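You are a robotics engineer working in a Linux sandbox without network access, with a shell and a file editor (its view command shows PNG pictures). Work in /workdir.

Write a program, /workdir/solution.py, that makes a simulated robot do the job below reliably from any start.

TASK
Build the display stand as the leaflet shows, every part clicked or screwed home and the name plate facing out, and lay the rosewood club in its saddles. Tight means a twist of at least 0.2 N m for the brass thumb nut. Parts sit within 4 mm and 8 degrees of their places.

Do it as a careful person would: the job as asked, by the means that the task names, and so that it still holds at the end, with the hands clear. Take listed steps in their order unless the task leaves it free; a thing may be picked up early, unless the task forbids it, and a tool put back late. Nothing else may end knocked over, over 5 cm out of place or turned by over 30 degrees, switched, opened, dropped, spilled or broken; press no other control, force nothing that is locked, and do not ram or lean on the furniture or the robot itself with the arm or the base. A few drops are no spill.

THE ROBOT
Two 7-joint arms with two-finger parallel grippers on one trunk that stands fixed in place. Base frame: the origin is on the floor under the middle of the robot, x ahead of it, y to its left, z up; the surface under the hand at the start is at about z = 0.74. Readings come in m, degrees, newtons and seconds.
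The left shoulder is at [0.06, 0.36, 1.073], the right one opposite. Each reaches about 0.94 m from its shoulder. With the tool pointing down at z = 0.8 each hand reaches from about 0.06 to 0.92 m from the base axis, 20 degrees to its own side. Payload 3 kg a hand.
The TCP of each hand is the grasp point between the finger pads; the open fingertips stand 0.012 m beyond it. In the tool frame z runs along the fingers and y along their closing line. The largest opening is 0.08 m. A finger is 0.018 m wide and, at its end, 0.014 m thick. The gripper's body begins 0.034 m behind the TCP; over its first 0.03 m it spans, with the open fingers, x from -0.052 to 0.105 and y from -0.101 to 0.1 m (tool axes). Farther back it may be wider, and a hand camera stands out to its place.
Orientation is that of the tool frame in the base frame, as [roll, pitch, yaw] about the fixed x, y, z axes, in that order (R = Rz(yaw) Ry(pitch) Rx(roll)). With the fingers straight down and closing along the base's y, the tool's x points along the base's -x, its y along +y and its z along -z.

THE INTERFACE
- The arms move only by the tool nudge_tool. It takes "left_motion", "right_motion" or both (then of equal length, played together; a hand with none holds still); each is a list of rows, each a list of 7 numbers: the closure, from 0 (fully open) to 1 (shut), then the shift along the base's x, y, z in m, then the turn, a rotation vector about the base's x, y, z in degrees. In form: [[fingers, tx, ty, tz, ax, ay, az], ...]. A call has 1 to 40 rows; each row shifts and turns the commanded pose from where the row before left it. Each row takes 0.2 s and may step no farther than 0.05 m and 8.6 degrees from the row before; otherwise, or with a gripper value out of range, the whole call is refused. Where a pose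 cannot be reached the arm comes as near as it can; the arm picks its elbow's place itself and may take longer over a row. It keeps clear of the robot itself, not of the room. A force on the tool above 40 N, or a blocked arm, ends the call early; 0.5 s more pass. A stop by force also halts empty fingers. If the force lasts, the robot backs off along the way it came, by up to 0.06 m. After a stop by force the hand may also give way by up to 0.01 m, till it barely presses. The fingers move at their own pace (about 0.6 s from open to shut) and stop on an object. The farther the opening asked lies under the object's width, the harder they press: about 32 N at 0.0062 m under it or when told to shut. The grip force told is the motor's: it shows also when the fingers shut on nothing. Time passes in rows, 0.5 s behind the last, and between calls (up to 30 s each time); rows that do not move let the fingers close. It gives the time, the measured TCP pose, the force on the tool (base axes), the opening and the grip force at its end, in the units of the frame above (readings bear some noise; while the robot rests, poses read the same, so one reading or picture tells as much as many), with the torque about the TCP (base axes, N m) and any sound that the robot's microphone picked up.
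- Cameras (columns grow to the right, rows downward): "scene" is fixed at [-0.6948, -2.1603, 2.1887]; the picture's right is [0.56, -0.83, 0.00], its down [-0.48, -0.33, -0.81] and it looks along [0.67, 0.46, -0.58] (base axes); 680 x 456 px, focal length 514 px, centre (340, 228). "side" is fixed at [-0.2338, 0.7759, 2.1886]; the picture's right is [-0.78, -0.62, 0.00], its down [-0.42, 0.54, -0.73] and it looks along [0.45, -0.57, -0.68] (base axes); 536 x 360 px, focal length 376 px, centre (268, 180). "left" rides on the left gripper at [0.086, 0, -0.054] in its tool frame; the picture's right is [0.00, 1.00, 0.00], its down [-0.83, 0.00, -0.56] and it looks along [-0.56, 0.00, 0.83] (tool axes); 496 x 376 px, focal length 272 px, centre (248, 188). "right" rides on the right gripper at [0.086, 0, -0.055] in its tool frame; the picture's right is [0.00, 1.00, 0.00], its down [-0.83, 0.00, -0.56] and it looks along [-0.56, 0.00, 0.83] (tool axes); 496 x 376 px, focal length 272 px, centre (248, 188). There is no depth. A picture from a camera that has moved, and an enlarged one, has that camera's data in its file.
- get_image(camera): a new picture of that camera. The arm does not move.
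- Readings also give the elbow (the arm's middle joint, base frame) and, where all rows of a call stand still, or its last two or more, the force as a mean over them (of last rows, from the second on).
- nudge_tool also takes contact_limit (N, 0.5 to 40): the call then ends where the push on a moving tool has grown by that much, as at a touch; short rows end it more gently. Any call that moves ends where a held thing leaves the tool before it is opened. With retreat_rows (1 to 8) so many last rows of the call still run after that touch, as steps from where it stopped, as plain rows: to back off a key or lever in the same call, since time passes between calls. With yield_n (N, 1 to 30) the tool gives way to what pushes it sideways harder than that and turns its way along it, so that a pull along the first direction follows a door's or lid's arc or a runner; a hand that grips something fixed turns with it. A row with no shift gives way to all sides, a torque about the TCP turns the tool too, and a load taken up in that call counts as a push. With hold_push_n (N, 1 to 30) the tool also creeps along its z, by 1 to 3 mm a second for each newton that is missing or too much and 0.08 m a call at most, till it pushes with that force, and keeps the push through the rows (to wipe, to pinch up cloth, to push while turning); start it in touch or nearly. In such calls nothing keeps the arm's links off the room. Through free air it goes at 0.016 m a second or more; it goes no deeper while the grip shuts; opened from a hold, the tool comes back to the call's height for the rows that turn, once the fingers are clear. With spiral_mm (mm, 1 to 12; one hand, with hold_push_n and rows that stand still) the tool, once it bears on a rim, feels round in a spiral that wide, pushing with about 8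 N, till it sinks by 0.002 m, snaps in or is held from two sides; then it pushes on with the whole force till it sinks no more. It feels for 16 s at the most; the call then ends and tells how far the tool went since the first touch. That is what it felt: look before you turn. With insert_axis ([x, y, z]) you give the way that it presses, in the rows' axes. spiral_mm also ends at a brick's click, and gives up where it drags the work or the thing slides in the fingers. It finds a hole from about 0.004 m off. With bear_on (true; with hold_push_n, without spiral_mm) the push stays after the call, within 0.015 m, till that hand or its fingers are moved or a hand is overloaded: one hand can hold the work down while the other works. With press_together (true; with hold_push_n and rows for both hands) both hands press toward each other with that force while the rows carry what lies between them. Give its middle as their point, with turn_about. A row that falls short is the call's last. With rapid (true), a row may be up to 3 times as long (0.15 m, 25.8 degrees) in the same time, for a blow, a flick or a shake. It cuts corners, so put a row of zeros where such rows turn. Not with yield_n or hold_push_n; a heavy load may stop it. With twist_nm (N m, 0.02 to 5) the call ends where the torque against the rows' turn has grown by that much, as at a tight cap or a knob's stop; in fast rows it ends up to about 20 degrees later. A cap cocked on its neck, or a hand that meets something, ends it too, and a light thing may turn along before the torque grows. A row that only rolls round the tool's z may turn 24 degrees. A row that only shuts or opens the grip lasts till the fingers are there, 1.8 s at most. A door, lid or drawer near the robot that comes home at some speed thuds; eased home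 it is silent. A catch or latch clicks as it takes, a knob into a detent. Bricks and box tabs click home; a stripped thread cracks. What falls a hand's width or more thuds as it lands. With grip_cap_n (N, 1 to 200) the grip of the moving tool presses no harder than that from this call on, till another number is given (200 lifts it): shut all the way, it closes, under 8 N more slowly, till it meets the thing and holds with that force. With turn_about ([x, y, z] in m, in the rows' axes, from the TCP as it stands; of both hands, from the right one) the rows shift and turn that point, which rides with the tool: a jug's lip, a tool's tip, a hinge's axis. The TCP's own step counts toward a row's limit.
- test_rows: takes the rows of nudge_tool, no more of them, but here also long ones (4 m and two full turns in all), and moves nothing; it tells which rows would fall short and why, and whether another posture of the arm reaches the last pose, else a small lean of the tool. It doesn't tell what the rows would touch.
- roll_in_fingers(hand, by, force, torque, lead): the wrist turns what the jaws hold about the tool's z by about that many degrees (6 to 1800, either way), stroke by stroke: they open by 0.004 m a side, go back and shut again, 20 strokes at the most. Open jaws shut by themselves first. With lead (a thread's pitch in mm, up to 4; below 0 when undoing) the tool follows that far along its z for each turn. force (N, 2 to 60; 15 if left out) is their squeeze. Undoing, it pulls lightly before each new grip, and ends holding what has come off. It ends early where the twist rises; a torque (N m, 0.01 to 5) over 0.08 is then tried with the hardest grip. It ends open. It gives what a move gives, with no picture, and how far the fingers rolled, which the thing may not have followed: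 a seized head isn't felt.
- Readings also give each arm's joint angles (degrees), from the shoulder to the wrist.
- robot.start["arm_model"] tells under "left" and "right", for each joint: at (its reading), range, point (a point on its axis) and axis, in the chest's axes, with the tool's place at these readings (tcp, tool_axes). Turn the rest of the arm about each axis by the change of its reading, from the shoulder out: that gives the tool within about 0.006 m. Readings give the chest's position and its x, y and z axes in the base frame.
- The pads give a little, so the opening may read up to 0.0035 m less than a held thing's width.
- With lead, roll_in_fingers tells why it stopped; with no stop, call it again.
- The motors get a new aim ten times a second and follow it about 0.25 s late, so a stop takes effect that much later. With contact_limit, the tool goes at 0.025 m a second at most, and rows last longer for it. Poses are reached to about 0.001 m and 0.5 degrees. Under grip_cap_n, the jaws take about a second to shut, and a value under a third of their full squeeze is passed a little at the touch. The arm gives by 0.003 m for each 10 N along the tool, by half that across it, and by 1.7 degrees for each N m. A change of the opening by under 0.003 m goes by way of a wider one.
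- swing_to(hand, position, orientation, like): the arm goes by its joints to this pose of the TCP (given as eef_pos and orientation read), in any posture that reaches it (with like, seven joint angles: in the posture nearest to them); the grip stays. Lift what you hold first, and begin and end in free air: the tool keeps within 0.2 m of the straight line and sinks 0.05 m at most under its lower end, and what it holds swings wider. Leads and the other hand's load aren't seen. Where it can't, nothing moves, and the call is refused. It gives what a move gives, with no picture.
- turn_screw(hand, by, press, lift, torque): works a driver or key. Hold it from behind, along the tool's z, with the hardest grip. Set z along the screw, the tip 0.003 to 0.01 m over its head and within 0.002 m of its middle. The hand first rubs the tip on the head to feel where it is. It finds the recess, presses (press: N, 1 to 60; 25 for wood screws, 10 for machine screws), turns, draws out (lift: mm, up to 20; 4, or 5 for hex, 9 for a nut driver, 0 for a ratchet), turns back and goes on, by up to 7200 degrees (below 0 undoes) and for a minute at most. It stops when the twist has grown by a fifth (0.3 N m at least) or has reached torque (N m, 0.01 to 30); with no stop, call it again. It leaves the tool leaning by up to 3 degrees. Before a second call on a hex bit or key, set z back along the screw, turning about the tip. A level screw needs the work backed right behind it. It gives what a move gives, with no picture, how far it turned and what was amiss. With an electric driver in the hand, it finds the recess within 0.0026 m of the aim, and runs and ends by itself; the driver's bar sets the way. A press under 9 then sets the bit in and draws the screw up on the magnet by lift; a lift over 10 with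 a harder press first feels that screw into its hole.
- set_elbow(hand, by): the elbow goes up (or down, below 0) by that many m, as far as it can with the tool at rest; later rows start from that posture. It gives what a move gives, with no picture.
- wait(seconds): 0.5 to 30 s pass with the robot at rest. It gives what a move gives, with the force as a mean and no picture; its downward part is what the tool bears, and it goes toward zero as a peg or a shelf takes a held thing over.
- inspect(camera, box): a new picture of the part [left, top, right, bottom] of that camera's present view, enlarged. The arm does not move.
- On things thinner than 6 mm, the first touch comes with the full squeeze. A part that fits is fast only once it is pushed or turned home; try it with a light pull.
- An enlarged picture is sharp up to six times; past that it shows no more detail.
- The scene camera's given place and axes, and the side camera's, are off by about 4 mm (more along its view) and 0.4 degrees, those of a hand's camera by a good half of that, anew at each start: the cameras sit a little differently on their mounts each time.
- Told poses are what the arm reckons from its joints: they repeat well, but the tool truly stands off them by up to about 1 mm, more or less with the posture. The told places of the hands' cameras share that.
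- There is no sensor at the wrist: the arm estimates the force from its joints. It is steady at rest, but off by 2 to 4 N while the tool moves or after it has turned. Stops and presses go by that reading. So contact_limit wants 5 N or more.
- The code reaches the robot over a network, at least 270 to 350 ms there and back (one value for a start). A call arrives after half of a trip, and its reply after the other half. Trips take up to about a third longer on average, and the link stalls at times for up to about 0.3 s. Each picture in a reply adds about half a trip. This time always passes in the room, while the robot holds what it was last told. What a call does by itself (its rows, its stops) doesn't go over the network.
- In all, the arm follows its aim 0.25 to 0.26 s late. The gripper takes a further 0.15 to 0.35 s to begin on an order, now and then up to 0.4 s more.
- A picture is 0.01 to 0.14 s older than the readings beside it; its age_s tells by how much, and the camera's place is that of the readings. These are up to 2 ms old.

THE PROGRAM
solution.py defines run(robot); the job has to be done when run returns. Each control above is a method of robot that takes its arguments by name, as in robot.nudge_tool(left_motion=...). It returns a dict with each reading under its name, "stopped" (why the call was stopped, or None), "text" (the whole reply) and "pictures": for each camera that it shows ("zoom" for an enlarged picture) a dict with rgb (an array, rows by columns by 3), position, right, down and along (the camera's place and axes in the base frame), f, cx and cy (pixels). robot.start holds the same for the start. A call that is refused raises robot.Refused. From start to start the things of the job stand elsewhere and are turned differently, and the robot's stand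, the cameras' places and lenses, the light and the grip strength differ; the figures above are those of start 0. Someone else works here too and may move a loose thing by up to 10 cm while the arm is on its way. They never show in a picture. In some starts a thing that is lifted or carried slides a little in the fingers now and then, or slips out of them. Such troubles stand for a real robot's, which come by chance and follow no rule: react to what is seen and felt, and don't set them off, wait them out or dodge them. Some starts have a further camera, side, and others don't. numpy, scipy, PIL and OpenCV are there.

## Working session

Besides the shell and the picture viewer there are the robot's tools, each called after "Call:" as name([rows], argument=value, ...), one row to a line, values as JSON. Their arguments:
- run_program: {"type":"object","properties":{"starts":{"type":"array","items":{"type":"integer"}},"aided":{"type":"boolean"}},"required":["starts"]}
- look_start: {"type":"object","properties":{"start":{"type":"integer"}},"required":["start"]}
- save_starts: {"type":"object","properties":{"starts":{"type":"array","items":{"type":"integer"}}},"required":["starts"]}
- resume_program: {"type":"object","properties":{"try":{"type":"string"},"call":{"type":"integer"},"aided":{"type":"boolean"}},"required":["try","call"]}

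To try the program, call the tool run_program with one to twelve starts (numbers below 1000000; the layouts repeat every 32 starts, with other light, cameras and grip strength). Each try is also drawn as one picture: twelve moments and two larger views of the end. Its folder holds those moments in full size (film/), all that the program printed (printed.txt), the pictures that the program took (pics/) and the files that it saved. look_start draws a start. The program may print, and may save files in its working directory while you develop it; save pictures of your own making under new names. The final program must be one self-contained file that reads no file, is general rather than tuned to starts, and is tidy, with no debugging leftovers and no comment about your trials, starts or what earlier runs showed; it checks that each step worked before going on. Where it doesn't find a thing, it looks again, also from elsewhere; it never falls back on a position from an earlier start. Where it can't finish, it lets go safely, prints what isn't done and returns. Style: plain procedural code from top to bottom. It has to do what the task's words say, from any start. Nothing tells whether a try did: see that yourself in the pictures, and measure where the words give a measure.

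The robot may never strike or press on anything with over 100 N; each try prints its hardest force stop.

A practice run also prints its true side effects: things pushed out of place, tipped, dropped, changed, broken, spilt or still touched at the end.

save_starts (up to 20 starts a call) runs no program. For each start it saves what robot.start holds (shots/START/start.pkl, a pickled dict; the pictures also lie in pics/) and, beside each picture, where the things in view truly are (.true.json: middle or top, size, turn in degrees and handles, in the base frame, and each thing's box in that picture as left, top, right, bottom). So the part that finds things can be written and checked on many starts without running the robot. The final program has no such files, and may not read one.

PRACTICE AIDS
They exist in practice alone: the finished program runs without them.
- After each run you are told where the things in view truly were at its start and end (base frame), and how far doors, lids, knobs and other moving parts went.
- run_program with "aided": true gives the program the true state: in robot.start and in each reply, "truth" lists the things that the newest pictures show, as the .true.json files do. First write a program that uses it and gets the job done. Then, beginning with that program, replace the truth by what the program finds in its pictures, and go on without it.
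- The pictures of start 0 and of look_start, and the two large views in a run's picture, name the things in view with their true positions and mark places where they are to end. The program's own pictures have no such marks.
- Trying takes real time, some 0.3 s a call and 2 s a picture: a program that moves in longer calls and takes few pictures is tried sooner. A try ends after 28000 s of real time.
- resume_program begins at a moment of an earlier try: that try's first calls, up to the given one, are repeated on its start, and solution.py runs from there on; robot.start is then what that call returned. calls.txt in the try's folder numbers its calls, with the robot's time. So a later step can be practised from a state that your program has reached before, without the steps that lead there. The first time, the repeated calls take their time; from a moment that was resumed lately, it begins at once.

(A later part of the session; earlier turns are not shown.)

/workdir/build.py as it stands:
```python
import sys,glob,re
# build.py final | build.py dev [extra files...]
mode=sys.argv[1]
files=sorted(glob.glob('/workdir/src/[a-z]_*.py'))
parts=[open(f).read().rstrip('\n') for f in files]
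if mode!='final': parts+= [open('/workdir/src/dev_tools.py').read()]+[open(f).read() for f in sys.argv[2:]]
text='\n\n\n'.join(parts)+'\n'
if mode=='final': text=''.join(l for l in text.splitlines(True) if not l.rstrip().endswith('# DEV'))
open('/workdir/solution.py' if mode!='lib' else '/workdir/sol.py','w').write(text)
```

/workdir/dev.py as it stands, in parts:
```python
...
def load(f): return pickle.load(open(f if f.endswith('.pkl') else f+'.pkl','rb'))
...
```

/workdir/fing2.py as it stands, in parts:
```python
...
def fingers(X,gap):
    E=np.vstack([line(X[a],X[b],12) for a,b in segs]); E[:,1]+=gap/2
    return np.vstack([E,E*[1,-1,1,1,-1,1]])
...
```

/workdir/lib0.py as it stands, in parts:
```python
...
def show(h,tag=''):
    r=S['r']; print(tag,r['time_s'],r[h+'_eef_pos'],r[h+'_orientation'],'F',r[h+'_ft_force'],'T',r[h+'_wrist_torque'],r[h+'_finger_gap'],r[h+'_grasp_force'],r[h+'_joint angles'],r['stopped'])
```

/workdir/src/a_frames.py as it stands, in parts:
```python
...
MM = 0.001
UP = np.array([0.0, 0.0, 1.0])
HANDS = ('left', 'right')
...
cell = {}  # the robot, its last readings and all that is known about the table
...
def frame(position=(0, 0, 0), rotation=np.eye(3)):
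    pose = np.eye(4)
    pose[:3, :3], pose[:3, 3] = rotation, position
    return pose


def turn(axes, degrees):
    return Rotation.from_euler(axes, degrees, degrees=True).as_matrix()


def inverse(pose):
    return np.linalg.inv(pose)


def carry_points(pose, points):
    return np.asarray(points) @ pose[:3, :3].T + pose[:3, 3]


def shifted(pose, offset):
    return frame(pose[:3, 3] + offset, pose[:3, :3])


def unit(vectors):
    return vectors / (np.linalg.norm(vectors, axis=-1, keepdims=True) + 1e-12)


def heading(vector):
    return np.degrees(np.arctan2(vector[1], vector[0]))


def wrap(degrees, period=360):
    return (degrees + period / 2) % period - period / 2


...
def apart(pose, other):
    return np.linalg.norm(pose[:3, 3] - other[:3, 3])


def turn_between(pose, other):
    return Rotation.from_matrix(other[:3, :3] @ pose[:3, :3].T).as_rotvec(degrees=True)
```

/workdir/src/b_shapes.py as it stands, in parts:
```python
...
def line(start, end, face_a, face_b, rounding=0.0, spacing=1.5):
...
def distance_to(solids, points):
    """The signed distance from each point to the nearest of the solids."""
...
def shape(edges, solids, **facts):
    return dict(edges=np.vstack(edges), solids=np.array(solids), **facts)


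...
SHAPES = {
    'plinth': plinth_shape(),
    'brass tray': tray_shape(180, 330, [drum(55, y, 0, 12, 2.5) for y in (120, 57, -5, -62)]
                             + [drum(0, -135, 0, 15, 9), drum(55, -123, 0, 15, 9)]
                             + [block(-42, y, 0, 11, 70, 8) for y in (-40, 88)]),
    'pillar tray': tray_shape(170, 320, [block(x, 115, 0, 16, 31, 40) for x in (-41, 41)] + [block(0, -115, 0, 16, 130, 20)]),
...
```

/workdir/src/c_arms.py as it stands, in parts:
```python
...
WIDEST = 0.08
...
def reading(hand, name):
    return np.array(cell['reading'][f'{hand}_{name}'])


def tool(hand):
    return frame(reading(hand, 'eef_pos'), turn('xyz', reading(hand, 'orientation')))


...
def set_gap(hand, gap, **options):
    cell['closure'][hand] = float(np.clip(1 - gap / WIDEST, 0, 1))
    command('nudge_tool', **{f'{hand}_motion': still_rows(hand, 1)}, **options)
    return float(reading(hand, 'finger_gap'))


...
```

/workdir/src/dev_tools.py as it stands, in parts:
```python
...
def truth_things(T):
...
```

View /workdir/m.png

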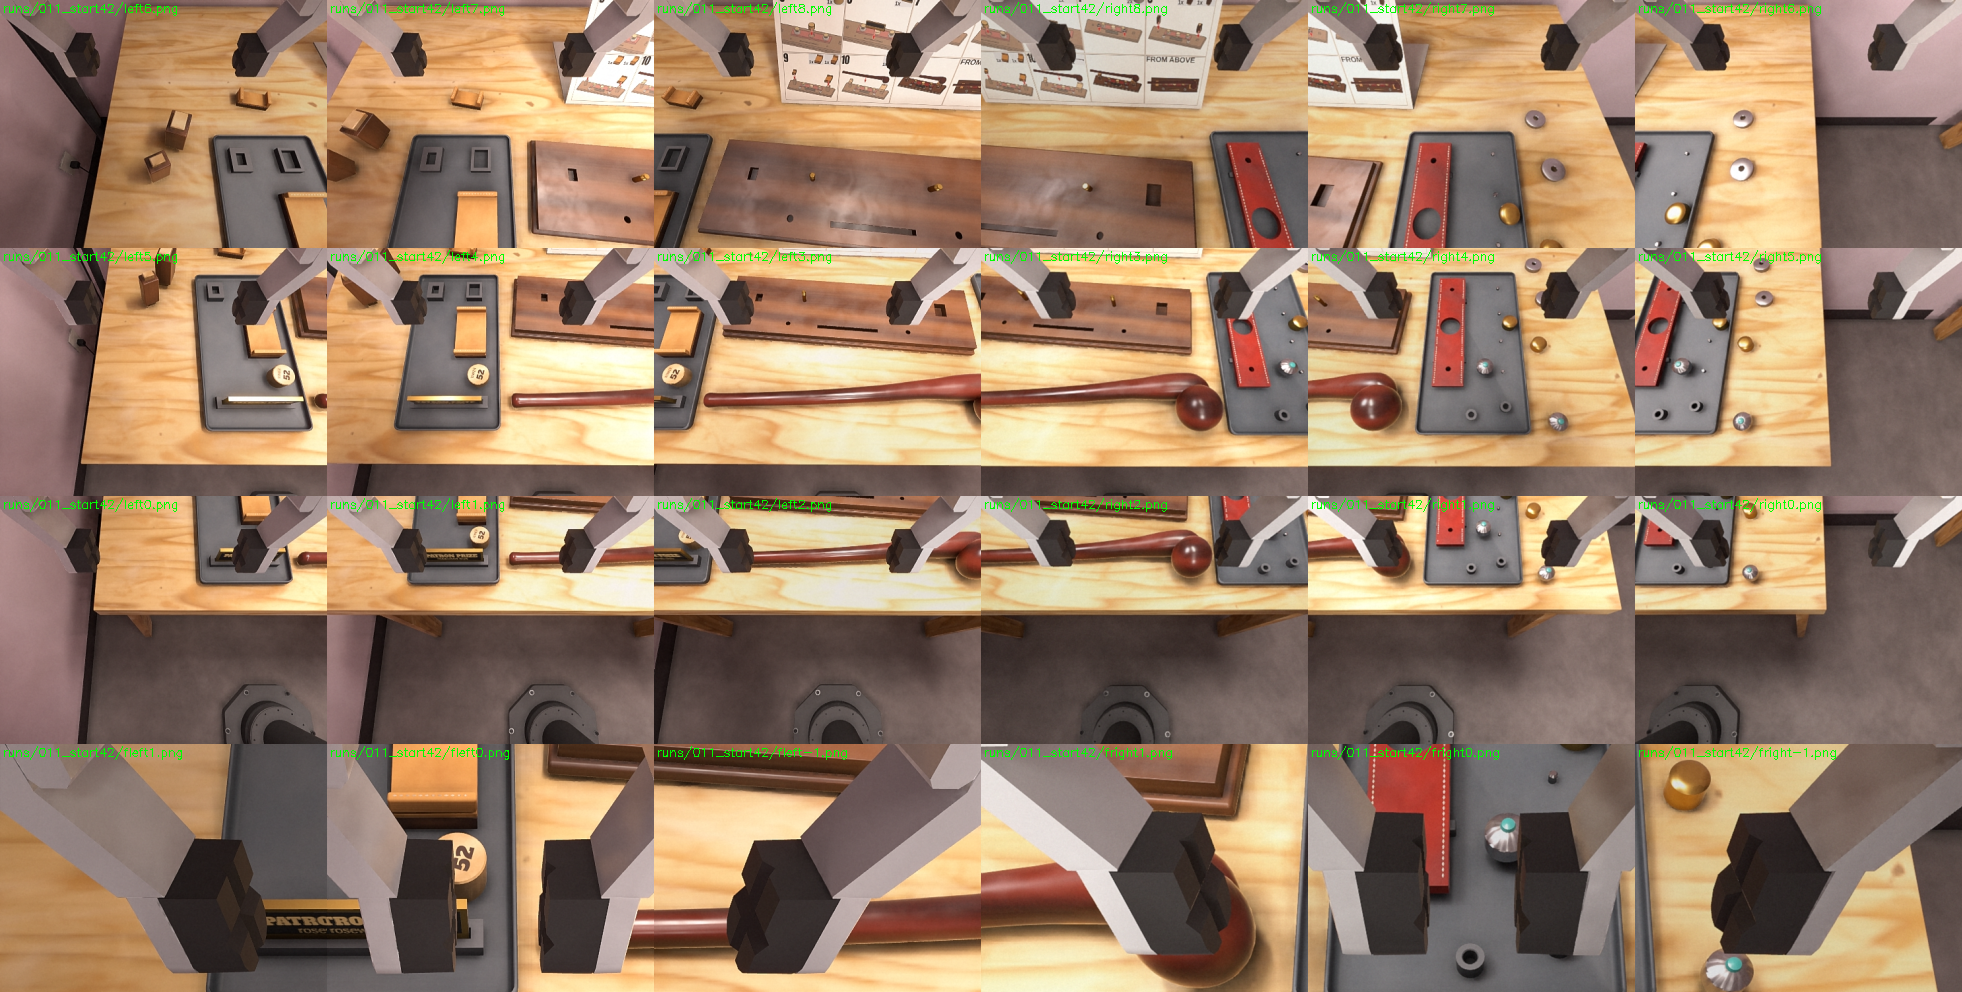

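```bash
cd /workdir/src && cat > d_vision.py <<'EOF'
# ---------------------------------------------------------------- pictures, and fitting shapes to them

FOOTPRINT = np.array([(x, y, z) for x in (-1, 1) for y in (-1, 1) for z in (-1, 1)])


def finger_edges(gap):
    """The sharp edges of both fingertips that a hand's own camera sees, in the tool frame."""
    ends = [((8.88, 9.51, 8.42), (9.09, 9.41, -5.66)), ((9.6, 8.07, -5.7), (-8.36, 8.06, -5.76)),
            ((10.58, 1.4, 8.36), (8.32, 8.95, 10.55)), ((-8.37, 0.15, -5.35), (-8.54, 6.98, -5.46)),
            ((8.68, 14.44, 8.33), (8.9, 14.43, -5.18))]
    edges = np.vstack([line(start, end, (1, 0, 0), (0, 0, -1), spacing=0.7) for start, end in ends])
    edges[:, 1] += gap / 2
    return np.vstack([edges, edges * np.r_[1, -1, 1, 1, -1, np.ones(8)]])


def finger_mask(view, gap):
    """True where the hand's own fingers don't hide the room."""
    mask = np.ones(view['image'].shape[:2], np.uint8)
    for side in (-1, 1):
        tip = FOOTPRINT * (10.5, 8, 9.5) + (0.5, 7.3, 2.5)
        shank = np.vstack([FOOTPRINT * (10, 4, 1) + (0, 11, -6), FOOTPRINT * (13, 13, 1) + (0, 24, -46)])
        for corners in (tip, shank):
            pixels = project(view, carry_points(view['tool'], (corners * MM + (0, gap / 2, 0)) * (1, side, 1)))
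            cv2.fillConvexPoly(mask, cv2.convexHull(pixels.astype(np.int32)), 0)
    return mask > 0


def make_view(hand, picture, tool_now, gap):
    image = cv2.GaussianBlur(picture['rgb'].astype(np.float32), (0, 0), 0.8)
    view = dict(image=image, tool=tool_now, pose=tool_now @ cell['mount'][hand], f=picture['f'],
                centre=np.array([picture['cx'], picture['cy']]))
    view['clear'] = finger_mask(view, gap)
    return view


def take_view(hand, around=None):
    """A picture from a hand's camera, enlarged so that it just holds the given points if there are any."""
    if around is None:
        picture = cell['robot'].get_image(camera=hand)['pictures'][hand]
    else:
        f, size = cell['lens'][hand]
        pixels = project(dict(pose=tool(hand) @ cell['mount'][hand], f=f, centre=size / 2), around)
        low, high = np.clip(pixels.min(0), 0, size), np.clip(pixels.max(0), 0, size)
        half = size / 2 * max(((high - low) / size).max(), 0.2)
        middle = np.clip((low + high) / 2, half, size - half)
        box = np.r_[middle - half, middle + half].round().astype(int).tolist()
        picture = cell['robot'].inspect(camera=hand, box=box)['pictures']['zoom']
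    view = make_view(hand, picture, tool(hand), float(reading(hand, 'finger_gap')))
    keep(view, picture, hand)  # DEV
    return view


def project(view, points):
    seen = (np.asarray(points) - view['pose'][:3, 3]) @ view['pose'][:3, :3]
    return view['centre'] + view['f'] * seen[..., :2] / np.maximum(seen[..., 2:], 1e-3)


def sample(image, pixels):
    """The image's values at an array of rows of pixel places."""
    spots = np.clip(pixels - 0.5, -1e4, 1e4).astype(np.float32)
    return cv2.remap(image, spots[..., 0], spots[..., 1], cv2.INTER_LINEAR, borderMode=cv2.BORDER_REPLICATE)


def in_view(view, pixels, margin=3):
    height, width = view['clear'].shape
    inside = np.all((pixels > margin) & (pixels < np.array([width, height]) - margin), axis=-1)
    columns, rows = np.clip(pixels, 0, (width - 1, height - 1)).astype(int).transpose(-1, *range(pixels.ndim - 1))
    return inside & view['clear'][rows, columns]


def hidden_by(solids, points, eye):
    rays = unit(eye - points)
    steps = np.geomspace(0.0015, 0.09, 16)
    return distance_to(solids, points[:, None] + rays[:, None] * steps[:, None]).min(1) < -0.0003


def outline(model, pose, eye):
    """The places and tangents, in the shape's own frame, of its edges that show from eye."""
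    eye, edges = carry_points(inverse(pose), eye), model['edges']
    rays, rounding = unit(eye - edges[:, :3]), edges[:, 12:]
    face_a, face_b = (edges[:, 6:9] * rays).sum(1), (edges[:, 9:12] * rays).sum(1)
    outward = unit(np.cross(edges[:, 3:6], rays))
    outward *= np.sign((outward * (edges[:, 6:9] + edges[:, 9:12])).sum(1, keepdims=True))
    places = edges[:, :3] + outward * rounding / np.sqrt(1 - (rounding / np.linalg.norm(eye - edges[:, :3], axis=1)[:, None]) ** 2)
    shown = np.where(rounding[:, 0] > 0, face_a * face_b < 0, np.maximum(face_a, face_b) > 0.1)
    shown &= np.abs((edges[:, 3:6] * rays).sum(1)) < 0.95
    places, tangents = places[shown], edges[shown, 3:6]
    free = ~hidden_by(model['solids'], places, eye) if len(model['solids']) else np.ones(len(places), bool)
    return places[free], tangents[free]


def visible_edges(model, pose, view, others=()):
    """The outline, less what is out of the picture, behind the fingers or behind other things."""
    eye = view['pose'][:3, 3]
    places, tangents = outline(model, pose, eye)
    points = carry_points(pose, places)
    free = in_view(view, project(view, points))
    for other in others:
        into = inverse(other['pose'])
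        solids, local = SHAPES[other['kind']]['solids'], carry_points(into, points)
        near = free & (distance_to(solids, local) < 0.09)
        if near.any():
            free[near] = ~hidden_by(solids, local[near], carry_points(into, eye))
    return places[free], tangents[free]


def search_edges(view, points, tangents, reach):
    """Seeks the likeliest step in colour across each edge point, up to reach (m) to each side.

    Gives the gap to it in m at the point's depth, how that gap changes as the point moves, and the step's strength.
    """
    pixels = project(view, points)
    along = unit(project(view, points + 1e-4 * tangents) - pixels)
    across = np.c_[-along[:, 1], along[:, 0]]
    seen = (points - view['pose'][:3, 3]) @ view['pose'][:3, :3]
    scale = view['f'] / seen[:, 2]
    span = max(reach * np.median(scale), 1.5)
    steps = np.arange(-np.ceil(span) - 1, np.ceil(span) + 1.1, 0.5)
    lines = pixels[:, None] + steps[:, None] * across[:, None]
    profile = sum(sample(view['image'], lines + shift * along[:, None]) for shift in (-1.5, 0, 1.5)) / 3
    slope = np.linalg.norm(profile[:, 2:] - profile[:, :-2], axis=2) / np.sqrt(profile[:, 1:-1].mean(2) / 128 + 0.15)
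    before, middle, after, steps = slope[:, :-2], slope[:, 1:-1], slope[:, 2:], steps[2:-2]
    merit = np.sqrt(middle) * ((middle >= before) & (middle >= after)) * np.exp(-(steps / span) ** 2)
    best = np.arange(len(points)), merit.argmax(1)
    bend = np.minimum(before[best] - 2 * middle[best] + after[best], -1e-6)
    found = steps[best[1]] + 0.5 * np.clip(0.5 * (before[best] - after[best]) / bend, -1, 1)
    gradient = np.c_[across, -(across * seen[:, :2]).sum(1) / seen[:, 2]] @ view['pose'][:3, :3].T
    return found / scale, gradient, middle[best] * (merit[best] > 0), scale


def fit(model, pose, views, doubt, reaches=(4, 2.5, 1.5, 1), others=()):
    """Draws a pose onto the shape's edges in the views; gives it with the share of the edges that were found.

    doubt tells how far the pose may be off: along its own axes in mm, and about them in degrees.
    """
    doubt = np.r_[np.array(doubt[:3]) * MM, np.radians(doubt[3:])]
    shown = [(view, *visible_edges(model, pose, view, others)) for view in views]
    shown = [entry for entry in shown if len(entry[1]) > 5]
    if not shown:
        return pose, 0.0
    moved = np.zeros(6)
    for reach in reaches:
        gaps, slopes, strengths, blurs = [], [], [], []
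        for view, places, tangents in shown:
            gap, gradient, strength, scale = search_edges(
                view, carry_points(pose, places), tangents @ pose[:3, :3].T, reach * MM)
            gradient = gradient @ pose[:3, :3]
            gaps.append(gap)
            slopes.append(np.c_[gradient, np.cross(places, gradient)])
            strengths.append(strength)
            blurs.append(np.hypot(0.5 / scale, 0.15 * MM))
        gaps, slopes, strengths, blurs = map(np.concatenate, (gaps, slopes, strengths, blurs))
        trust, spread = np.clip((strengths - 2) / 8, 0, 1), np.maximum(blurs, 0.25 * reach * MM)
        step = np.zeros(6)
        for _ in range(5):
            weights = 0.2 * trust / (spread ** 2 + (gaps - slopes @ step) ** 2)
            step = np.linalg.solve(slopes.T * weights @ slopes + np.diag(doubt ** -2),
                                   slopes.T * weights @ gaps - moved * doubt ** -2)
        moved += step
        pose = pose @ frame(step[:3], Rotation.from_rotvec(step[3:]).as_matrix())
    return pose, float(np.mean(trust * np.exp(-0.5 * ((gaps - slopes @ step) / (1.3 * blurs)) ** 2)))


def mount_from(views, gaps):
    """How far a camera sits off its assumed mount, going by where its own fingers show."""
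    pose = np.eye(4)
    for view in views:
        view.update(pose=inverse(view['tool']) @ view['pose'], clear=np.ones_like(view['clear']))
    return pose
EOF
python - <<'EOF'
s=open('/workdir/src/d_vision.py').read()
s=s[:s.index('def mount_from')]+'''def finger_views(hand):
    """Close views of each finger, placed in the tool frame, with the edges that they should show."""
    gap = float(reading(hand, 'finger_gap'))
    views = []
    for side in (-1, 1):
        view = take_view(hand, carry_points(tool(hand), (FOOTPRINT * (15, 14, 15) * MM + (0, gap / 2 + 0.007, 0.003)) * (1, side, 1)))
        views.append(dict(view, pose=cell['mount'][hand], clear=np.ones_like(view['clear'])))
    return views, dict(edges=finger_edges(gap), solids=[])


def corrected_mount(mount, views, fingers):
    """The camera's true place on the hand, going by where its own fingers show."""
    into = inverse(mount)
    edges = fingers['edges'].copy()
    edges[:, :3] = carry_points(into, edges[:, :3])
    edges[:, 3:12] = (edges[:, 3:12].reshape(-1, 3, 3) @ into[:3, :3].T).reshape(-1, 9)
    starts = [shifted(mount, mount[:3, :2] @ (x, y)) for x in (-0.0025, 0, 0.0025) for y in (-0.0025, 0, 0.0025)]
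    fits = [fit(dict(fingers, edges=edges), start, views, (3, 3, 3, 0.25, 0.25, 0.25), (2.5, 1.5, 1, 0.6, 0.4))
            for start in starts]
    pose, share = max(fits, key=lambda found: found[1])
    return mount @ inverse(pose) @ mount, share
'''
open('/workdir/src/d_vision.py','w').write(s)
EOF
cat >> dev_tools.py <<'EOF'
NOMINAL = frame((0.0857, 0, -0.0548), np.array([(0, 1, 0), (-0.8269, 0, -0.5623), (-0.5623, 0, 0.8269)]).T)
def keep(view, picture, hand):
    cell['shots'] = n = cell.get('shots', 0) + 1
    view['n'] = n
    pickle.dump(dict(rgb=picture['rgb'], f=picture['f'], cx=picture['cx'], cy=picture['cy'], tool=view['tool'], gap=float(reading(hand, 'finger_gap')), hand=hand, mount=cell['mount'][hand]), open(f'v{n:03d}.pkl', 'wb'))
def load_view(f):
    p = pickle.load(open(f, 'rb'))
    cell.setdefault('mount', {h: NOMINAL for h in HANDS})
    if 'mount' in p: cell['mount'][p['hand']] = p['mount']
    v = make_view(p['hand'], p, p['tool'], p['gap']); v['rgb'] = p['rgb']; v['gap'] = p['gap']; v['hand'] = p['hand']; v['truth'] = p.get('truth')
    return v
def draw(view, items, sc=1.0, others=()):
    im = view['image'].clip(0, 255).astype(np.uint8)[:, :, ::-1].copy() if 'rgb' not in view else view['rgb'][:, :, ::-1].copy()
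    im[~view['clear']] = im[~view['clear']] // 2 + np.array([0, 0, 60], np.uint8)
    im = cv2.resize(im, None, fx=sc, fy=sc, interpolation=cv2.INTER_CUBIC)
    for model, pose in items:
        P, T = visible_edges(model, pose, view, others)
        for u in project(view, carry_points(pose, P)):
            cv2.circle(im, (int((u[0] * sc - .5) * 16), int((u[1] * sc - .5) * 16)), 10, (0, 255, 0), -1, cv2.LINE_AA, 4)
    return im
def montage(ims, cols, name='m.png'):
    ims = list(ims) + [ims[0] * 0] * (-len(ims) % cols)
    cv2.imwrite(name, np.vstack([np.hstack(ims[i:i + cols]) for i in range(0, len(ims), cols)]))
EOF
cd /workdir && cat > t.py <<'EOF'
from sol import *
ims=[]
for s in range(32,44):
    R=f'runs/011_start{s}/'
    for h in HANDS:
        cell['mount']={h:NOMINAL for h in HANDS}
        vs=[load_view(R+f'f{h}{k}.pkl') for k in(-1,1)]
        views=[dict(v,pose=NOMINAL,clear=np.ones_like(v['clear'])) for v in vs]
        t=time.time();m,share=corrected_mount(NOMINAL,views,dict(edges=finger_edges(vs[0]['gap']),solids=[]));t=time.time()-t
        d=inverse(NOMINAL)@m
        cell['mount'][h]=m
        v0=load_view(R+f'f{h}0.pkl'); v1=dict(v0,pose=m,clear=np.ones_like(v0['clear']))
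        p,sh=fit(dict(edges=finger_edges(v0['gap']),solids=[]),np.eye(4),[v1],(1,1,1,.01,.01,.01),(1,.6,.4))
        # plinth from this hand's survey
        vs=[load_view(R+f'{h}{k}.pkl') for k in range(9)]
        T=truth_things(pickle.load(open(R+'T.pkl','rb'))); pl=[t for t in T if t['kind']=='plinth'][0]['pose']
        q,sq=fit(SHAPES['plinth'],pl,vs,(3,3,3,.01,.01,1))
        print(s,h,round(share,2),(d[:3,3]*1e3).round(2),turn_between(np.eye(4),d).round(2),'closed',(p[:3,3]*1e3).round(2),round(sh,2),'plinth',((q-pl)[:3,3]*1e3).round(1),round(heading(q[:3,0])-heading(pl[:3,0]),2),round(sq,2),round(t,2))
        if s<35: ims+=[draw(v0,[]),draw(vs[3],[(SHAPES[t['kind']],t['pose']) for t in T if t['kind'] in SHAPES])]
montage(ims,4)
EOF
python build.py lib && python t.py
```

```text
32 left 0.95 [-1.35 -1.72 -4.06] [-0.08 -0.04  0.2 ] closed [-0.27 -0.04  0.15] 0.94 plinth [ 0.6  0.  -0.6] -0.08 0.57 0.1
32 right 0.94 [0.68 1.14 0.58] [-0.04  0.    0.3 ] closed [-0.17  0.01  0.08] 0.96 plinth [-0.3 -0.6 -1.3] -0.08 0.61 0.09
33 left 0.98 [ 0.77 -2.07  1.94] [ 0.01 -0.12 -0.14] closed [ 0.08 -0.02 -0.07] 0.96 plinth [1.4 0.7 0.1] 0.01 0.67 0.1
33 right 0.98 [ 0.79 -0.24 -0.11] [-0.07 -0.11 -0.17] closed [ 0.17 -0.08 -0.07] 0.97 plinth [-0.1  1.6  0.4] 0.0 0.71 0.1
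34 left 0.6 [0.26 0.63 2.39] [ 0.02 -0.11 -0.29] closed [-0.33 -0.1   0.17] 0.57 plinth [ 1.1 -1.1  1.7] 0.39 0.58 0.1
34 right 0.96 [-0.83 -1.77 -2.  ] [-0.07  0.07  0.07] closed [-0.47 -0.02  0.31] 0.98 plinth [-0.3  0.7 -0.5] 0.33 0.75 0.1
35 left 0.97 [-0.06 -0.45 -1.22] [-0.01  0.05  0.17] closed [-0.17  0.01  0.11] 0.93 plinth [ 0.  -0.1 -0.5] 0.36 0.73 0.09
35 right 0.98 [-2.14 -0.32 -4.33] [-0.06 -0.03 -0.04] closed [-0.22 -0.01  0.16] 0.98 plinth [0.7 0.5 0.2] 0.42 0.65 0.09
36 left 0.53 [1.54 0.19 0.38] [-0.    0.1   0.09] closed [0.11 0.32 0.12] 0.17 plinth [-4.2  1.7  3.1] -0.11 0.67 0.1
36 right 0.98 [ 0.03 -1.24 -0.16] [-0.02  0.03  0.05] closed [-0.13 -0.07  0.1 ] 0.97 plinth [ 0.3 -0.6  0.8] -0.01 0.68 0.08
37 left 0.97 [ 1.04  0.43 -0.89] [-0.03 -0.04  0.03] closed [ 0.17  0.03 -0.13] 0.96 plinth [ 0.8 -0.6 -0.4] 0.19 0.73 0.06
37 right 0.56 [-2.62 -1.99  0.9 ] [ 0.01 -0.02  0.09] closed [ 0.17 -0.49  0.08] 0.18 plinth [-3.3 -3.8  2.8] 0.28 0.65 0.06
38 left 0.98 [ 0.05 -1.37 -3.68] [-0.05 -0.06 -0.11] closed [-0.07  0.01  0.02] 0.96 plinth [1.  0.8 1. ] 0.3 0.66 0.08
38 right 0.98 [ 1.36 -0.58 -3.03] [-0.06 -0.03  0.02] closed [-0.05 -0.04  0.02] 0.97 plinth [ 0.7 -0.1 -0.1] 0.37 0.75 0.06
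39 left 0.97 [-1.58 -1.48 -0.13] [-0.06 -0.1  -0.09] closed [-0.24 -0.03  0.14] 0.95 plinth [-0.6 -0.2 -1.1] -0.07 0.69 0.06
39 right 0.55 [ 0.66  0.68 -1.37] [-0.03  0.09  0.11] closed [-0.18 -0.13 -0.02] 0.2 plinth [ 1.9  4.6 -4.1] -0.04 0.72 0.06
40 left 0.96 [-3.52 -1.6  -0.9 ] [-0.03 -0.07  0.01] closed [-0.26  0.06  0.12] 0.94 plinth [ 0.4  0.2 -1. ] 0.18 0.61 0.06
40 right 0.97 [-0.36  1.33  2.26] [-0.05  0.07  0.2 ] closed [-0.2  -0.03  0.12] 0.98 plinth [ 0.2  0.3 -0.5] 0.15 0.69 0.06
41 left 0.94 [-0.55 -0.66 -2.3 ] [-0.11 -0.17 -0.17] closed [-0.06 -0.06  0.06] 0.96 plinth [ 0.4 -0.1 -0.3] 0.33 0.62 0.06
41 right 0.99 [-2.98 -1.61  1.44] [-0.02  0.02  0.03] closed [-0.02  0.    0.04] 0.98 plinth [ 0.6 -0.9 -0.2] 0.31 0.67 0.06
42 left 0.98 [ 1.4   1.05 -2.21] [-0.06  0.   -0.09] closed [-0.2   0.09  0.12] 0.98 plinth [-0.1  1.  -0.3] 0.28 0.73 0.06
42 right 0.98 [ 0.09 -0.78  2.99] [-0.05 -0.03  0.01] closed [-0.01  0.    0.  ] 0.97 plinth [-0.8  0.4 -0.8] 0.39 0.66 0.06
43 left 0.94 [0.12 0.48 2.19] [-0.05  0.04  0.07] closed [-0.37  0.09  0.21] 0.96 plinth [-0.  -0.2 -0.6] -0.23 0.53 0.09
43 right 0.93 [ 0.2   0.42 -4.45] [-0.11 -0.   -0.06] closed [-0.28 -0.08  0.19] 0.98 plinth [-1.5 -0.  -1. ] -0.19 0.7 0.09
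```

View /workdir/m.png

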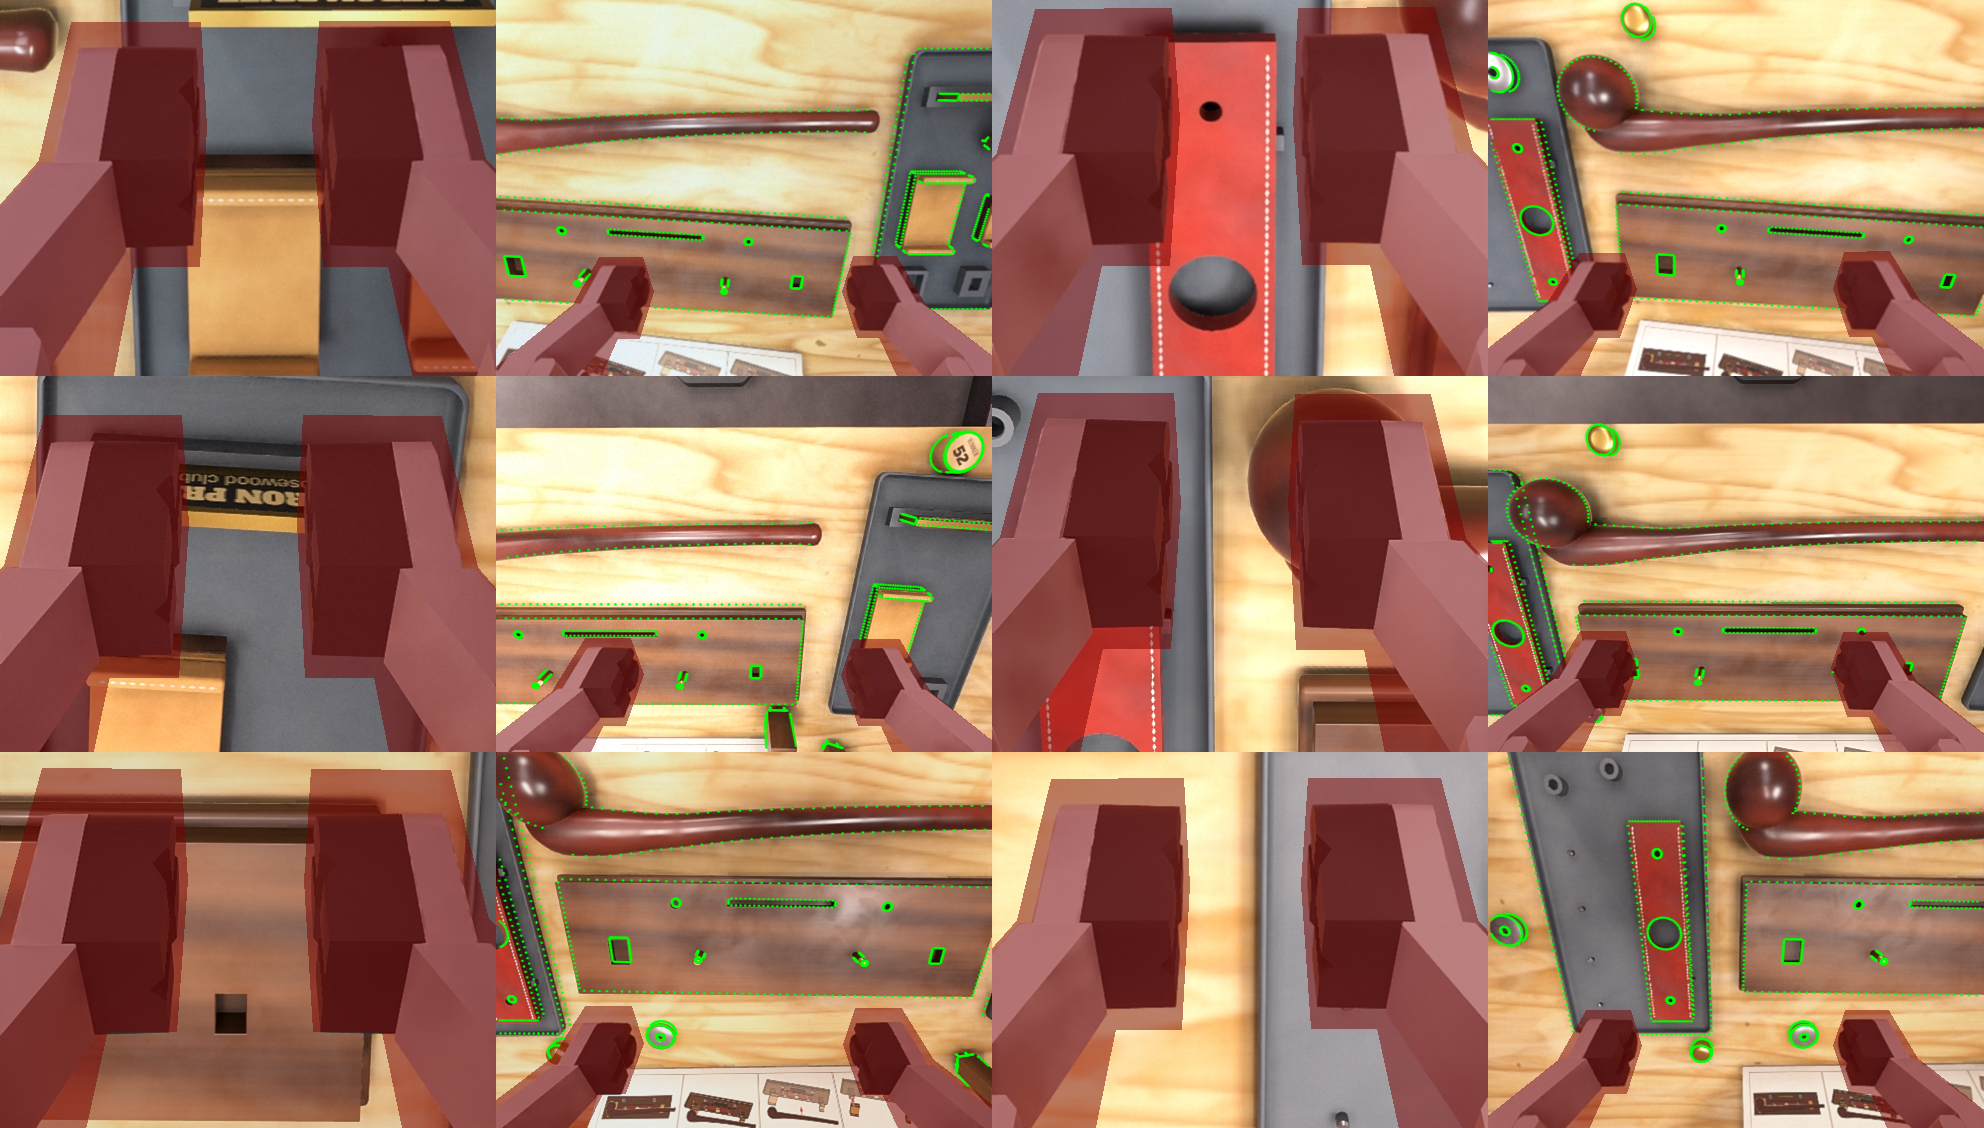

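```bash
cd /workdir && python - <<'EOF'
import json,glob,collections,pickle
D=collections.defaultdict(lambda:collections.defaultdict(set))
for s in range(32):
    for f in glob.glob(f'shots/{s}/pics/*.true.json'):
        for t in json.load(open(f))['things']: D[t['name']][tuple(t['size'])].add(s)
for s in range(32,44):
    for t in pickle.load(open(f'runs/011_start{s}/T.pkl','rb')): D[t['name']][tuple(t['size'])].add(s)
for n in D:
    print(n,{k:(sorted(v) if len(D[n])>1 else len(v)) for k,v in D[n].items()})
EOF
```

```text
walnut plinth {(0.47, 0.14, 0.048): 44}
red leather panel {(0.23, 0.052, 0.008): 44}
wooden token {(0.036, 0.036, 0.022): 43}
silver washer {(0.036, 0.036, 0.009): 44}
name plate {(0.11, 0.006, 0.04): 44}
rosewood club {(0.499, 0.09, 0.07): 44}
slim pillar {(0.024, 0.03, 0.074): 44}
brass thumb nut {(0.027, 0.027, 0.017): 44}
silver concho {(0.028, 0.028, 0.027): 43}
stout pillar {(0.032, 0.04, 0.074): 44}
small saddle {(0.03, 0.058, 0.025): 44}
large saddle {(0.056, 0.096, 0.025): 44}
brass tray {(0.18, 0.33, 0.015): 37}
pillar tray {(0.17, 0.32, 0.016): 15}
leaflet {(0.42, 0.193, 0.265): 2}
```

```bash
cd /workdir && python - <<'EOF'
s=open('src/d_vision.py').read()
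s=s[:s.index('def fit(')]+'''def draw_onto(pose, shown, doubt, reaches):
    """Draws a pose onto the edges in the pictures; gives it with the share of the edges that were found.

    shown lists (view, places, tangents). doubt tells how far the pose may be off: along its own axes in mm,
    and about them in degrees. reaches are the search widths of the rounds, in mm.
    """
    shown = [entry for entry in shown if len(entry[1]) > 5]
    if not shown:
        return pose, 0.0
    doubt, moved = np.r_[np.array(doubt[:3]) * MM, np.radians(doubt[3:])], np.zeros(6)
    for reach in reaches:
        gaps, slopes, strengths, blurs = [], [], [], []
        for view, places, tangents in shown:
            gap, gradient, strength, scale = search_edges(
                view, carry_points(pose, places), tangents @ pose[:3, :3].T, reach * MM)
            gradient = gradient @ pose[:3, :3]
            gaps.append(gap)
            slopes.append(np.c_[gradient, np.cross(places, gradient)])
            strengths.append(strength)
            blurs.append(np.hypot(0.5 / scale, 0.15 * MM))
        gaps, slopes, strengths, blurs = map(np.concatenate, (gaps, slopes, strengths, blurs))
        trust, spread = np.clip((strengths - 2) / 8, 0, 1), np.maximum(blurs, 0.25 * reach * MM)
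        step = np.zeros(6)
        for _ in range(5):
            weights = 0.2 * trust / (spread ** 2 + (gaps - slopes @ step) ** 2)
            step = np.linalg.solve(slopes.T * weights @ slopes + np.diag(doubt ** -2),
                                   slopes.T * weights @ gaps - moved * doubt ** -2)
        moved += step
        pose = pose @ frame(step[:3], Rotation.from_rotvec(step[3:]).as_matrix())
    return pose, float(np.mean(trust * np.exp(-0.5 * ((gaps - slopes @ step) / (1.3 * blurs)) ** 2)))


def fit(kind, pose, views, doubt, reaches=(4, 2.5, 1.5, 1), others=()):
    shown = [(view, *visible_edges(SHAPES[kind], pose, view, others)) for view in views]
    return draw_onto(pose, shown, doubt, reaches)


def corrected_mount(mount, views):
    """The camera's true place on its hand, going by where the fingers show in close views."""
    into, shown = inverse(mount), []
    for view in views:
        edges = finger_edges(view['gap'])
        own = dict(view, pose=np.eye(4), clear=np.ones_like(view['clear']))
        places = carry_points(into, edges[:, :3])
        inside = in_view(own, project(own, places), margin=25)
        shown.append((own, places[inside], edges[inside, 3:6] @ into[:3, :3].T))
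    starts = itertools.product((-2.5, 0, 2.5), (-2.5, 0, 2.5), (-4, 0, 4))
    fits = [draw_onto(frame(np.array(start) * MM), shown, (3, 3, 3, 0.25, 0.25, 0.25), (2, 1.2, 0.8, 0.5, 0.4))
            for start in starts]
    error, share = max(fits, key=lambda found: found[1])
    return mount @ inverse(error), share


def calibrate(hand):
    picture = cell['robot'].start['pictures'][hand]
    told = frame(picture['position'], np.array([picture['right'], picture['down'], picture['along']]).T)
    cell['lens'][hand] = picture['f'], np.array(picture['rgb'].shape[1::-1], float)
    views = []
    for gap, sides in ((0.016, [(-1, 1)]), (WIDEST, [(-1,), (1,)])):
        gap = set_gap(hand, gap)
        tip = FOOTPRINT * 0.015 + (0, gap / 2 + 0.007, 0.003)
        for group in sides:
            views.append(take_view(hand, carry_points(tool(hand), np.vstack([tip * (1, side, 1) for side in group]))))
    cell['mount'][hand], share = corrected_mount(cell['mount'][hand], views)
    return share
'''
s=s.replace("centre=np.array([picture['cx'], picture['cy']]))","centre=np.array([picture['cx'], picture['cy']]), gap=gap)")
s=s.replace("    told = frame(picture['position'], np.array([picture['right'], picture['down'], picture['along']]).T)\n","")
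open('src/d_vision.py','w').write(s)
EOF
cat > src/e_finding.py <<'EOF'
# ---------------------------------------------------------------- finding things on the table

def make_chart(views, low, high, cell_size):
    """A top view of the table between two corners, whose layers are worked out when they are first needed."""
    xs, ys = (np.arange(low[axis], high[axis], cell_size) for axis in (0, 1))
    return dict(views=views, low=np.array(low), size=cell_size, grid=np.stack(np.meshgrid(xs, ys), -1), layers={})


def seen_on_plane(chart, view, height):
    """What a view shows of a level plane, and how well it shows each cell of it."""
    points = np.dstack([chart['grid'], np.full(chart['grid'].shape[:2], height)]).astype(np.float32)
    pixels = project(view, points)
    rays = view['pose'][:3, 3] - points
    weight = in_view(view, pixels) * np.maximum(rays[..., 2], 0) / np.linalg.norm(rays, axis=-1) ** 3
    return sample(view['image'], pixels), cv2.erode(weight.astype(np.float32), np.ones((3, 3)))


def edge_layer(chart, height):
    """How the edges that lie at this height run, as complex numbers of twice their angle, over all views."""
    level = round(height / 0.002)
    if level not in chart['layers']:
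        total, weights = 0, 1e-3
        for view in chart['views']:
            top, weight = seen_on_plane(chart, view, level * 0.002)
            across = cv2.Sobel(top, -1, 1, 0, scale=1 / 8) + 1j * cv2.Sobel(top, -1, 0, 1, scale=1 / 8)
            doubled = (across ** 2).sum(-1) / (top.mean(-1) / 128 + 0.15)
            total, weights = total - weight * doubled / (np.abs(doubled) + 60), weights + weight
        chart['layers'][level] = (total / weights).astype(np.complex64)
    return chart['layers'][level]


def match_outline(chart, kind, rest, floor):
    """For each cell, how well the part's outline from above is seen if it rests there, turned as in rest."""
    places, tangents = outline(SHAPES[kind], rest, rest[:3, 3] + 10 * UP)
    points, tangents = carry_points(rest, places), tangents @ rest[:3, :3].T
    wanted = (tangents[:, 0] + 1j * tangents[:, 1]) ** 2
    cells = np.round(points[:, :2] / chart['size']).astype(int)
    pad, (rows, columns) = np.abs(cells).max(), chart['grid'].shape[:2]
    score, levels = np.zeros((rows, columns), np.float32), np.round((floor + points[:, 2]) / 0.002)
    for level in np.unique(levels):
        layer = np.pad(edge_layer(chart, level * 0.002), pad)
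        real, imaginary = np.ascontiguousarray(layer.real), np.ascontiguousarray(layer.imag)
        for (x, y), way in zip(cells[levels == level] + pad, wanted[levels == level].astype(np.complex64)):
            score += way.real * real[y:y + rows, x:x + columns] + way.imag * imaginary[y:y + rows, x:x + columns]
    return score / len(points)


def candidates(chart, kind, rests, floors, count):
    """The likeliest poses of a thing, given the ways that it may rest and the heights that it may rest at."""
    options = list(itertools.product(rests, floors))
    best, choice = np.full(chart['grid'].shape[:2], -1, np.float32), np.zeros(chart['grid'].shape[:2], int)
    for number, (rest, floor) in enumerate(options):
        score = match_outline(chart, kind, rest, floor)
        best, choice = np.maximum(best, score), np.where(score > best, number, choice)
    poses = []
    for _ in range(count):
        row, column = np.unravel_index(best.argmax(), best.shape)
        rest, floor = options[choice[row, column]]
        poses.append((shifted(rest, np.r_[chart['grid'][row, column], floor]), float(best[row, column])))
        best[np.linalg.norm(chart['grid'] - chart['grid'][row, column], axis=-1) < 0.012] = -1
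    return poses
EOF
cat > t.py <<'EOF'
from sol import *
import sys
def survey_views(s):
    R=f'runs/011_start{s}/'; views=[]
    cell['mount']={h:NOMINAL for h in HANDS}
    for h in HANDS:
        m,share=corrected_mount(NOMINAL,[load_view(R+f'f{h}{k}.pkl') for k in(-1,0,1)]); cell['mount'][h]=m
        d=inverse(NOMINAL)@m
        if share<0.9: print(s,h,'CAL',round(share,2),(d[:3,3]*1e3).round(2))
        views+=[load_view(R+f'{h}{k}.pkl') for k in range(9)]
    T={}
    for l in [pickle.load(open(R+'T.pkl','rb'))]+[v['truth'] for v in views]:
        for t in truth_things(l): T[t['kind'],*t['pose'][:2,3].round(2)]=t
    return views,list(T.values())
if __name__=='__main__':
  for s in range(32,44):
    views,T=survey_views(s)
    t0=time.time()
    chart=make_chart(views,(0.22,-0.75),(1.0,0.75),0.002)
    line_=f'{s} '
    for kind in ('washer','nut','token','concho','slim pillar','stout pillar','small saddle','large saddle'):
        per=SHAPES[kind]['period']
        rests=[frame(rotation=turn('z',a)) for a in(range(0,per,12) if per else [0])]
        C=candidates(chart,kind,rests,(0.74,0.744),12)
        tr=[t for t in T if t['kind']==kind]
        hit=[i for i,(p,sc) in enumerate(C) if any(apart(p,t['pose'])<0.008 for t in tr)]
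        miss=[sc for i,(p,sc) in enumerate(C) if i not in hit]
        line_+=f"{kind[:7]} {hit}/{len(tr)} {' '.join('%.2f'%C[i][1] for i in hit)} v {miss[0]:.2f} | "
    print(line_,round(time.time()-t0,1),flush=True)
    if s==33: break
EOF
python build.py lib && python t.py
```

```text
32 washer [0, 1]/2 0.88 0.82 v 0.62 | nut [0, 2]/2 0.92 0.75 v 0.81 | token [1]/1 0.75 v 0.91 | concho [0, 1]/2 0.69 0.65 v 0.61 | slim pi [0]/1 0.70 v 0.49 | stout p [0]/1 0.70 v 0.47 | small s [0]/1 0.71 v 0.55 | large s [0]/1 0.65 v 0.54 |  28.1
33 washer [0, 1]/2 0.85 0.84 v 0.57 | nut [0, 2]/2 0.81 0.76 v 0.76 | token [0]/1 0.91 v 0.90 | concho [0, 1]/2 0.72 0.70 v 0.54 | slim pi [1]/1 0.45 v 0.50 | stout p [0]/1 0.60 v 0.42 | small s [0]/1 0.63 v 0.58 | large s [0]/1 0.84 v 0.63 |  28.9
```

```bash
cd /workdir && python - <<'EOF'
s=open('src/e_finding.py').read()
a=s.index('def make_chart'); b=s.index('def match_outline')
s=s[:a]+'''def make_chart(views, low, high, cell_size):
    """A top view of the table between two corners, whose layers are worked out when they are first needed."""
    xs, ys = (np.arange(low[axis], high[axis], cell_size) for axis in (0, 1))
    grid, parts = np.stack(np.meshgrid(xs, ys), -1), []
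    points = np.dstack([grid, np.full(grid.shape[:2], cell['table'] + 0.02)])
    for view in views:
        rays = view['pose'][:3, 3] - points
        distance = np.linalg.norm(rays, axis=-1)
        rows, columns = np.nonzero(in_view(view, project(view, points), -30) & (rays[..., 2] > 0.45 * distance))
        if len(rows) > 50:
            window = slice(rows.min(), rows.max() + 1), slice(columns.min(), columns.max() + 1)
            parts.append((view, window, (rays[..., 2] / distance ** 3)[window].astype(np.float32)))
    return dict(parts=parts, size=cell_size, grid=grid, layers={})


def seen_on_plane(chart, height):
    """For each view: its window of the chart, what it shows of a level plane there, and how well it shows it."""
    for view, window, weight in chart['parts']:
        lens = np.array([[view['f'], 0, view['centre'][0] - 0.5], [0, view['f'], view['centre'][1] - 0.5], [0, 0, 1]])
        plane = np.c_[np.eye(3, 2) * chart['size'], np.r_[chart['grid'][window][0, 0], height] - view['pose'][:3, 3]]
        warp = dict(M=lens @ view['pose'][:3, :3].T @ plane, dsize=weight.shape[::-1], flags=cv2.WARP_INVERSE_MAP | 1)
        clear = cv2.erode(cv2.warpPerspective(view['clear'].astype(np.float32), **warp), np.ones((3, 3)))
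        yield window, cv2.warpPerspective(view['image'], **warp), weight * (clear > 0.99)


def edge_layer(chart, height):
    """How the edges that lie at this height run, over all views: the cosine and sine of twice their angle."""
    level = round(height / 0.002)
    if level not in chart['layers']:
        sums, channels = np.zeros((3, *chart['grid'].shape[:2]), np.float32), np.ones((1, 3), np.float32)
        for window, top, weight in seen_on_plane(chart, level * 0.002):
            dx, dy = cv2.Sobel(top, -1, 1, 0, scale=1 / 8), cv2.Sobel(top, -1, 0, 1, scale=1 / 8)
            cos, sin = cv2.transform(dy * dy - dx * dx, channels), cv2.transform(-2 * dx * dy, channels)
            share = weight / (cv2.magnitude(cos, sin) + 0.16 * cv2.transform(top, channels) + 9)
            sums[(slice(None), *window)] += cos * share, sin * share, weight
        chart['layers'][level] = sums[:2] / (sums[2] + 1e-3)
    return chart['layers'][level]


'''+s[b:]
a=s.index("    wanted = (tang"); b=s.index("def candidates")
s=s[:a]+'''    ways = np.c_[tangents[:, 0] ** 2 - tangents[:, 1] ** 2, 2 * tangents[:, 0] * tangents[:, 1]]
    cells, levels = np.round(points[:, :2] / chart['size']).astype(int), np.round((floor + points[:, 2]) / 0.002)
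    pad, score = np.abs(cells).max(), 0
    for level in np.unique(levels):
        for layer, way in zip(edge_layer(chart, level * 0.002), ways.T):
            stencil = np.zeros((2 * pad + 1, 2 * pad + 1), np.float32)
            np.add.at(stencil, tuple(cells[levels == level, ::-1].T + pad), way[levels == level])
            score = score + cv2.filter2D(layer, -1, stencil, borderType=cv2.BORDER_CONSTANT)
    return score / len(points)


'''+s[b:]
open('src/e_finding.py','w').write(s)
EOF
cat > t2.py <<'EOF'
from t import *
SP={'washer':[(11*np.cos(a),11*np.sin(a),8.7) for a in np.arange(8)*np.pi/4],'nut':[(8*np.cos(a),8*np.sin(a),16) for a in np.arange(8)*np.pi/4],
'token':[(15*np.cos(a),15*np.sin(a),22) for a in np.arange(8)*np.pi/4],'concho':[(1.5*np.cos(a),1.5*np.sin(a),26.5) for a in np.arange(8)*np.pi/4],
'slim pillar':[(a*12,b*15,z) for a,b in((1,0),(-1,0),(0,1),(0,-1)) for z in(25,50)],'stout pillar':[(a*16,b*20,z) for a,b in((1,0),(-1,0),(0,1),(0,-1)) for z in(25,50)],
'small saddle':[(a*7,b*10,14) for a in(-1,1) for b in(-1,0,1)],'large saddle':[(a*15,b*20,14) for a in(-1,1) for b in(-1,0,1)]}
cell['table']=0.74
rows=[]
for s in range(32,44):
    views,T=survey_views(s)
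    t0=time.time()
    chart=make_chart(views,(0.22,-0.75),(1.0,0.75),0.002)
    for kind in SP:
        per=SHAPES[kind]['period']
        rests=[frame(rotation=turn('z',a)) for a in(range(0,per,12) if per else [0])]
        C=candidates(chart,kind,rests,(0.74,0.744),6)
        for p,sc in C:
            vs=sorted([v for v in views if in_view(v,project(v,p[None,:3,3]+0.01*UP))[0]],key=lambda v:apart(v['pose'],p))[:5]
            q,share=fit(kind,p,vs,(3,3,2,.01,.01,6 if per else .01),(3,2,1.5),others=[])
            cols=[]
            for v in vs:
                P=np.array(SP[kind])*MM; ok=~hidden_by(SHAPES[kind]['solids'],P,carry_points(inverse(q),v['pose'][:3,3]))
                u=project(v,carry_points(q,P)); ok&=in_view(v,u)
                cols+=list(sample(v['image'],u[None])[0][ok])
            c=np.median(cols,0) if cols else np.ones(3)
            near=min(T,key=lambda t:np.linalg.norm((t['pose']-q)[:2,3]))
            good=near['kind']==kind and apart(q,near['pose'])<0.006
            rows.append((s,kind,good,sc,share,*c,near['kind'] if apart(q,near['pose'])<0.03 else '-',(q-near['pose'])[:3,3]*1e3,wrap(heading(q[:3,0])-heading(near['pose'][:3,0]),per or 1)))
    print(s,round(time.time()-t0,1),end=' ',flush=True)
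pickle.dump(rows,open('rows.pkl','wb'))
import matplotlib; matplotlib.use('Agg'); import matplotlib.pyplot as plt
fig,ax=plt.subplots(3,8,figsize=(20,9))
for i,k in enumerate(SP):
    for g,col in((False,'r'),(True,'g')):
        A=np.array([r[3:8] for r in rows if r[1]==k and r[2]==g]); S=A[:,2:].sum(1)
        ax[0,i].scatter(A[:,0],A[:,1],c=col,s=12); ax[1,i].scatter((A[:,2]-A[:,3])/S,(A[:,3]-A[:,4])/S,c=col,s=12); ax[2,i].scatter(S/3,A[:,1],c=col,s=12)
    E=np.array([np.r_[r[9],r[10]] for r in rows if r[1]==k and r[2]])
    ax[0,i].set_title(f'{k} {len(E)}'); print(k,E.mean(0).round(1),np.abs(E).max(0).round(1))
plt.tight_layout(); plt.savefig('m.png',dpi=90)
EOF
python build.py lib && python t2.py
```

```text
32 14.2 33 14.9 34 13.7 35 13.8 36 13.6 37 14.1 38 14.7 39 14.8 40 15.4 41 12.7 42 14.7 43 13.8 Traceback (most recent call last):
  File "/workdir/t2.py", line 30, in <module>
    import matplotlib; matplotlib.use('Agg'); import matplotlib.pyplot as plt
    ^^^^^^^^^^^^^^^^^
ModuleNotFoundError: No module named 'matplotlib'
```

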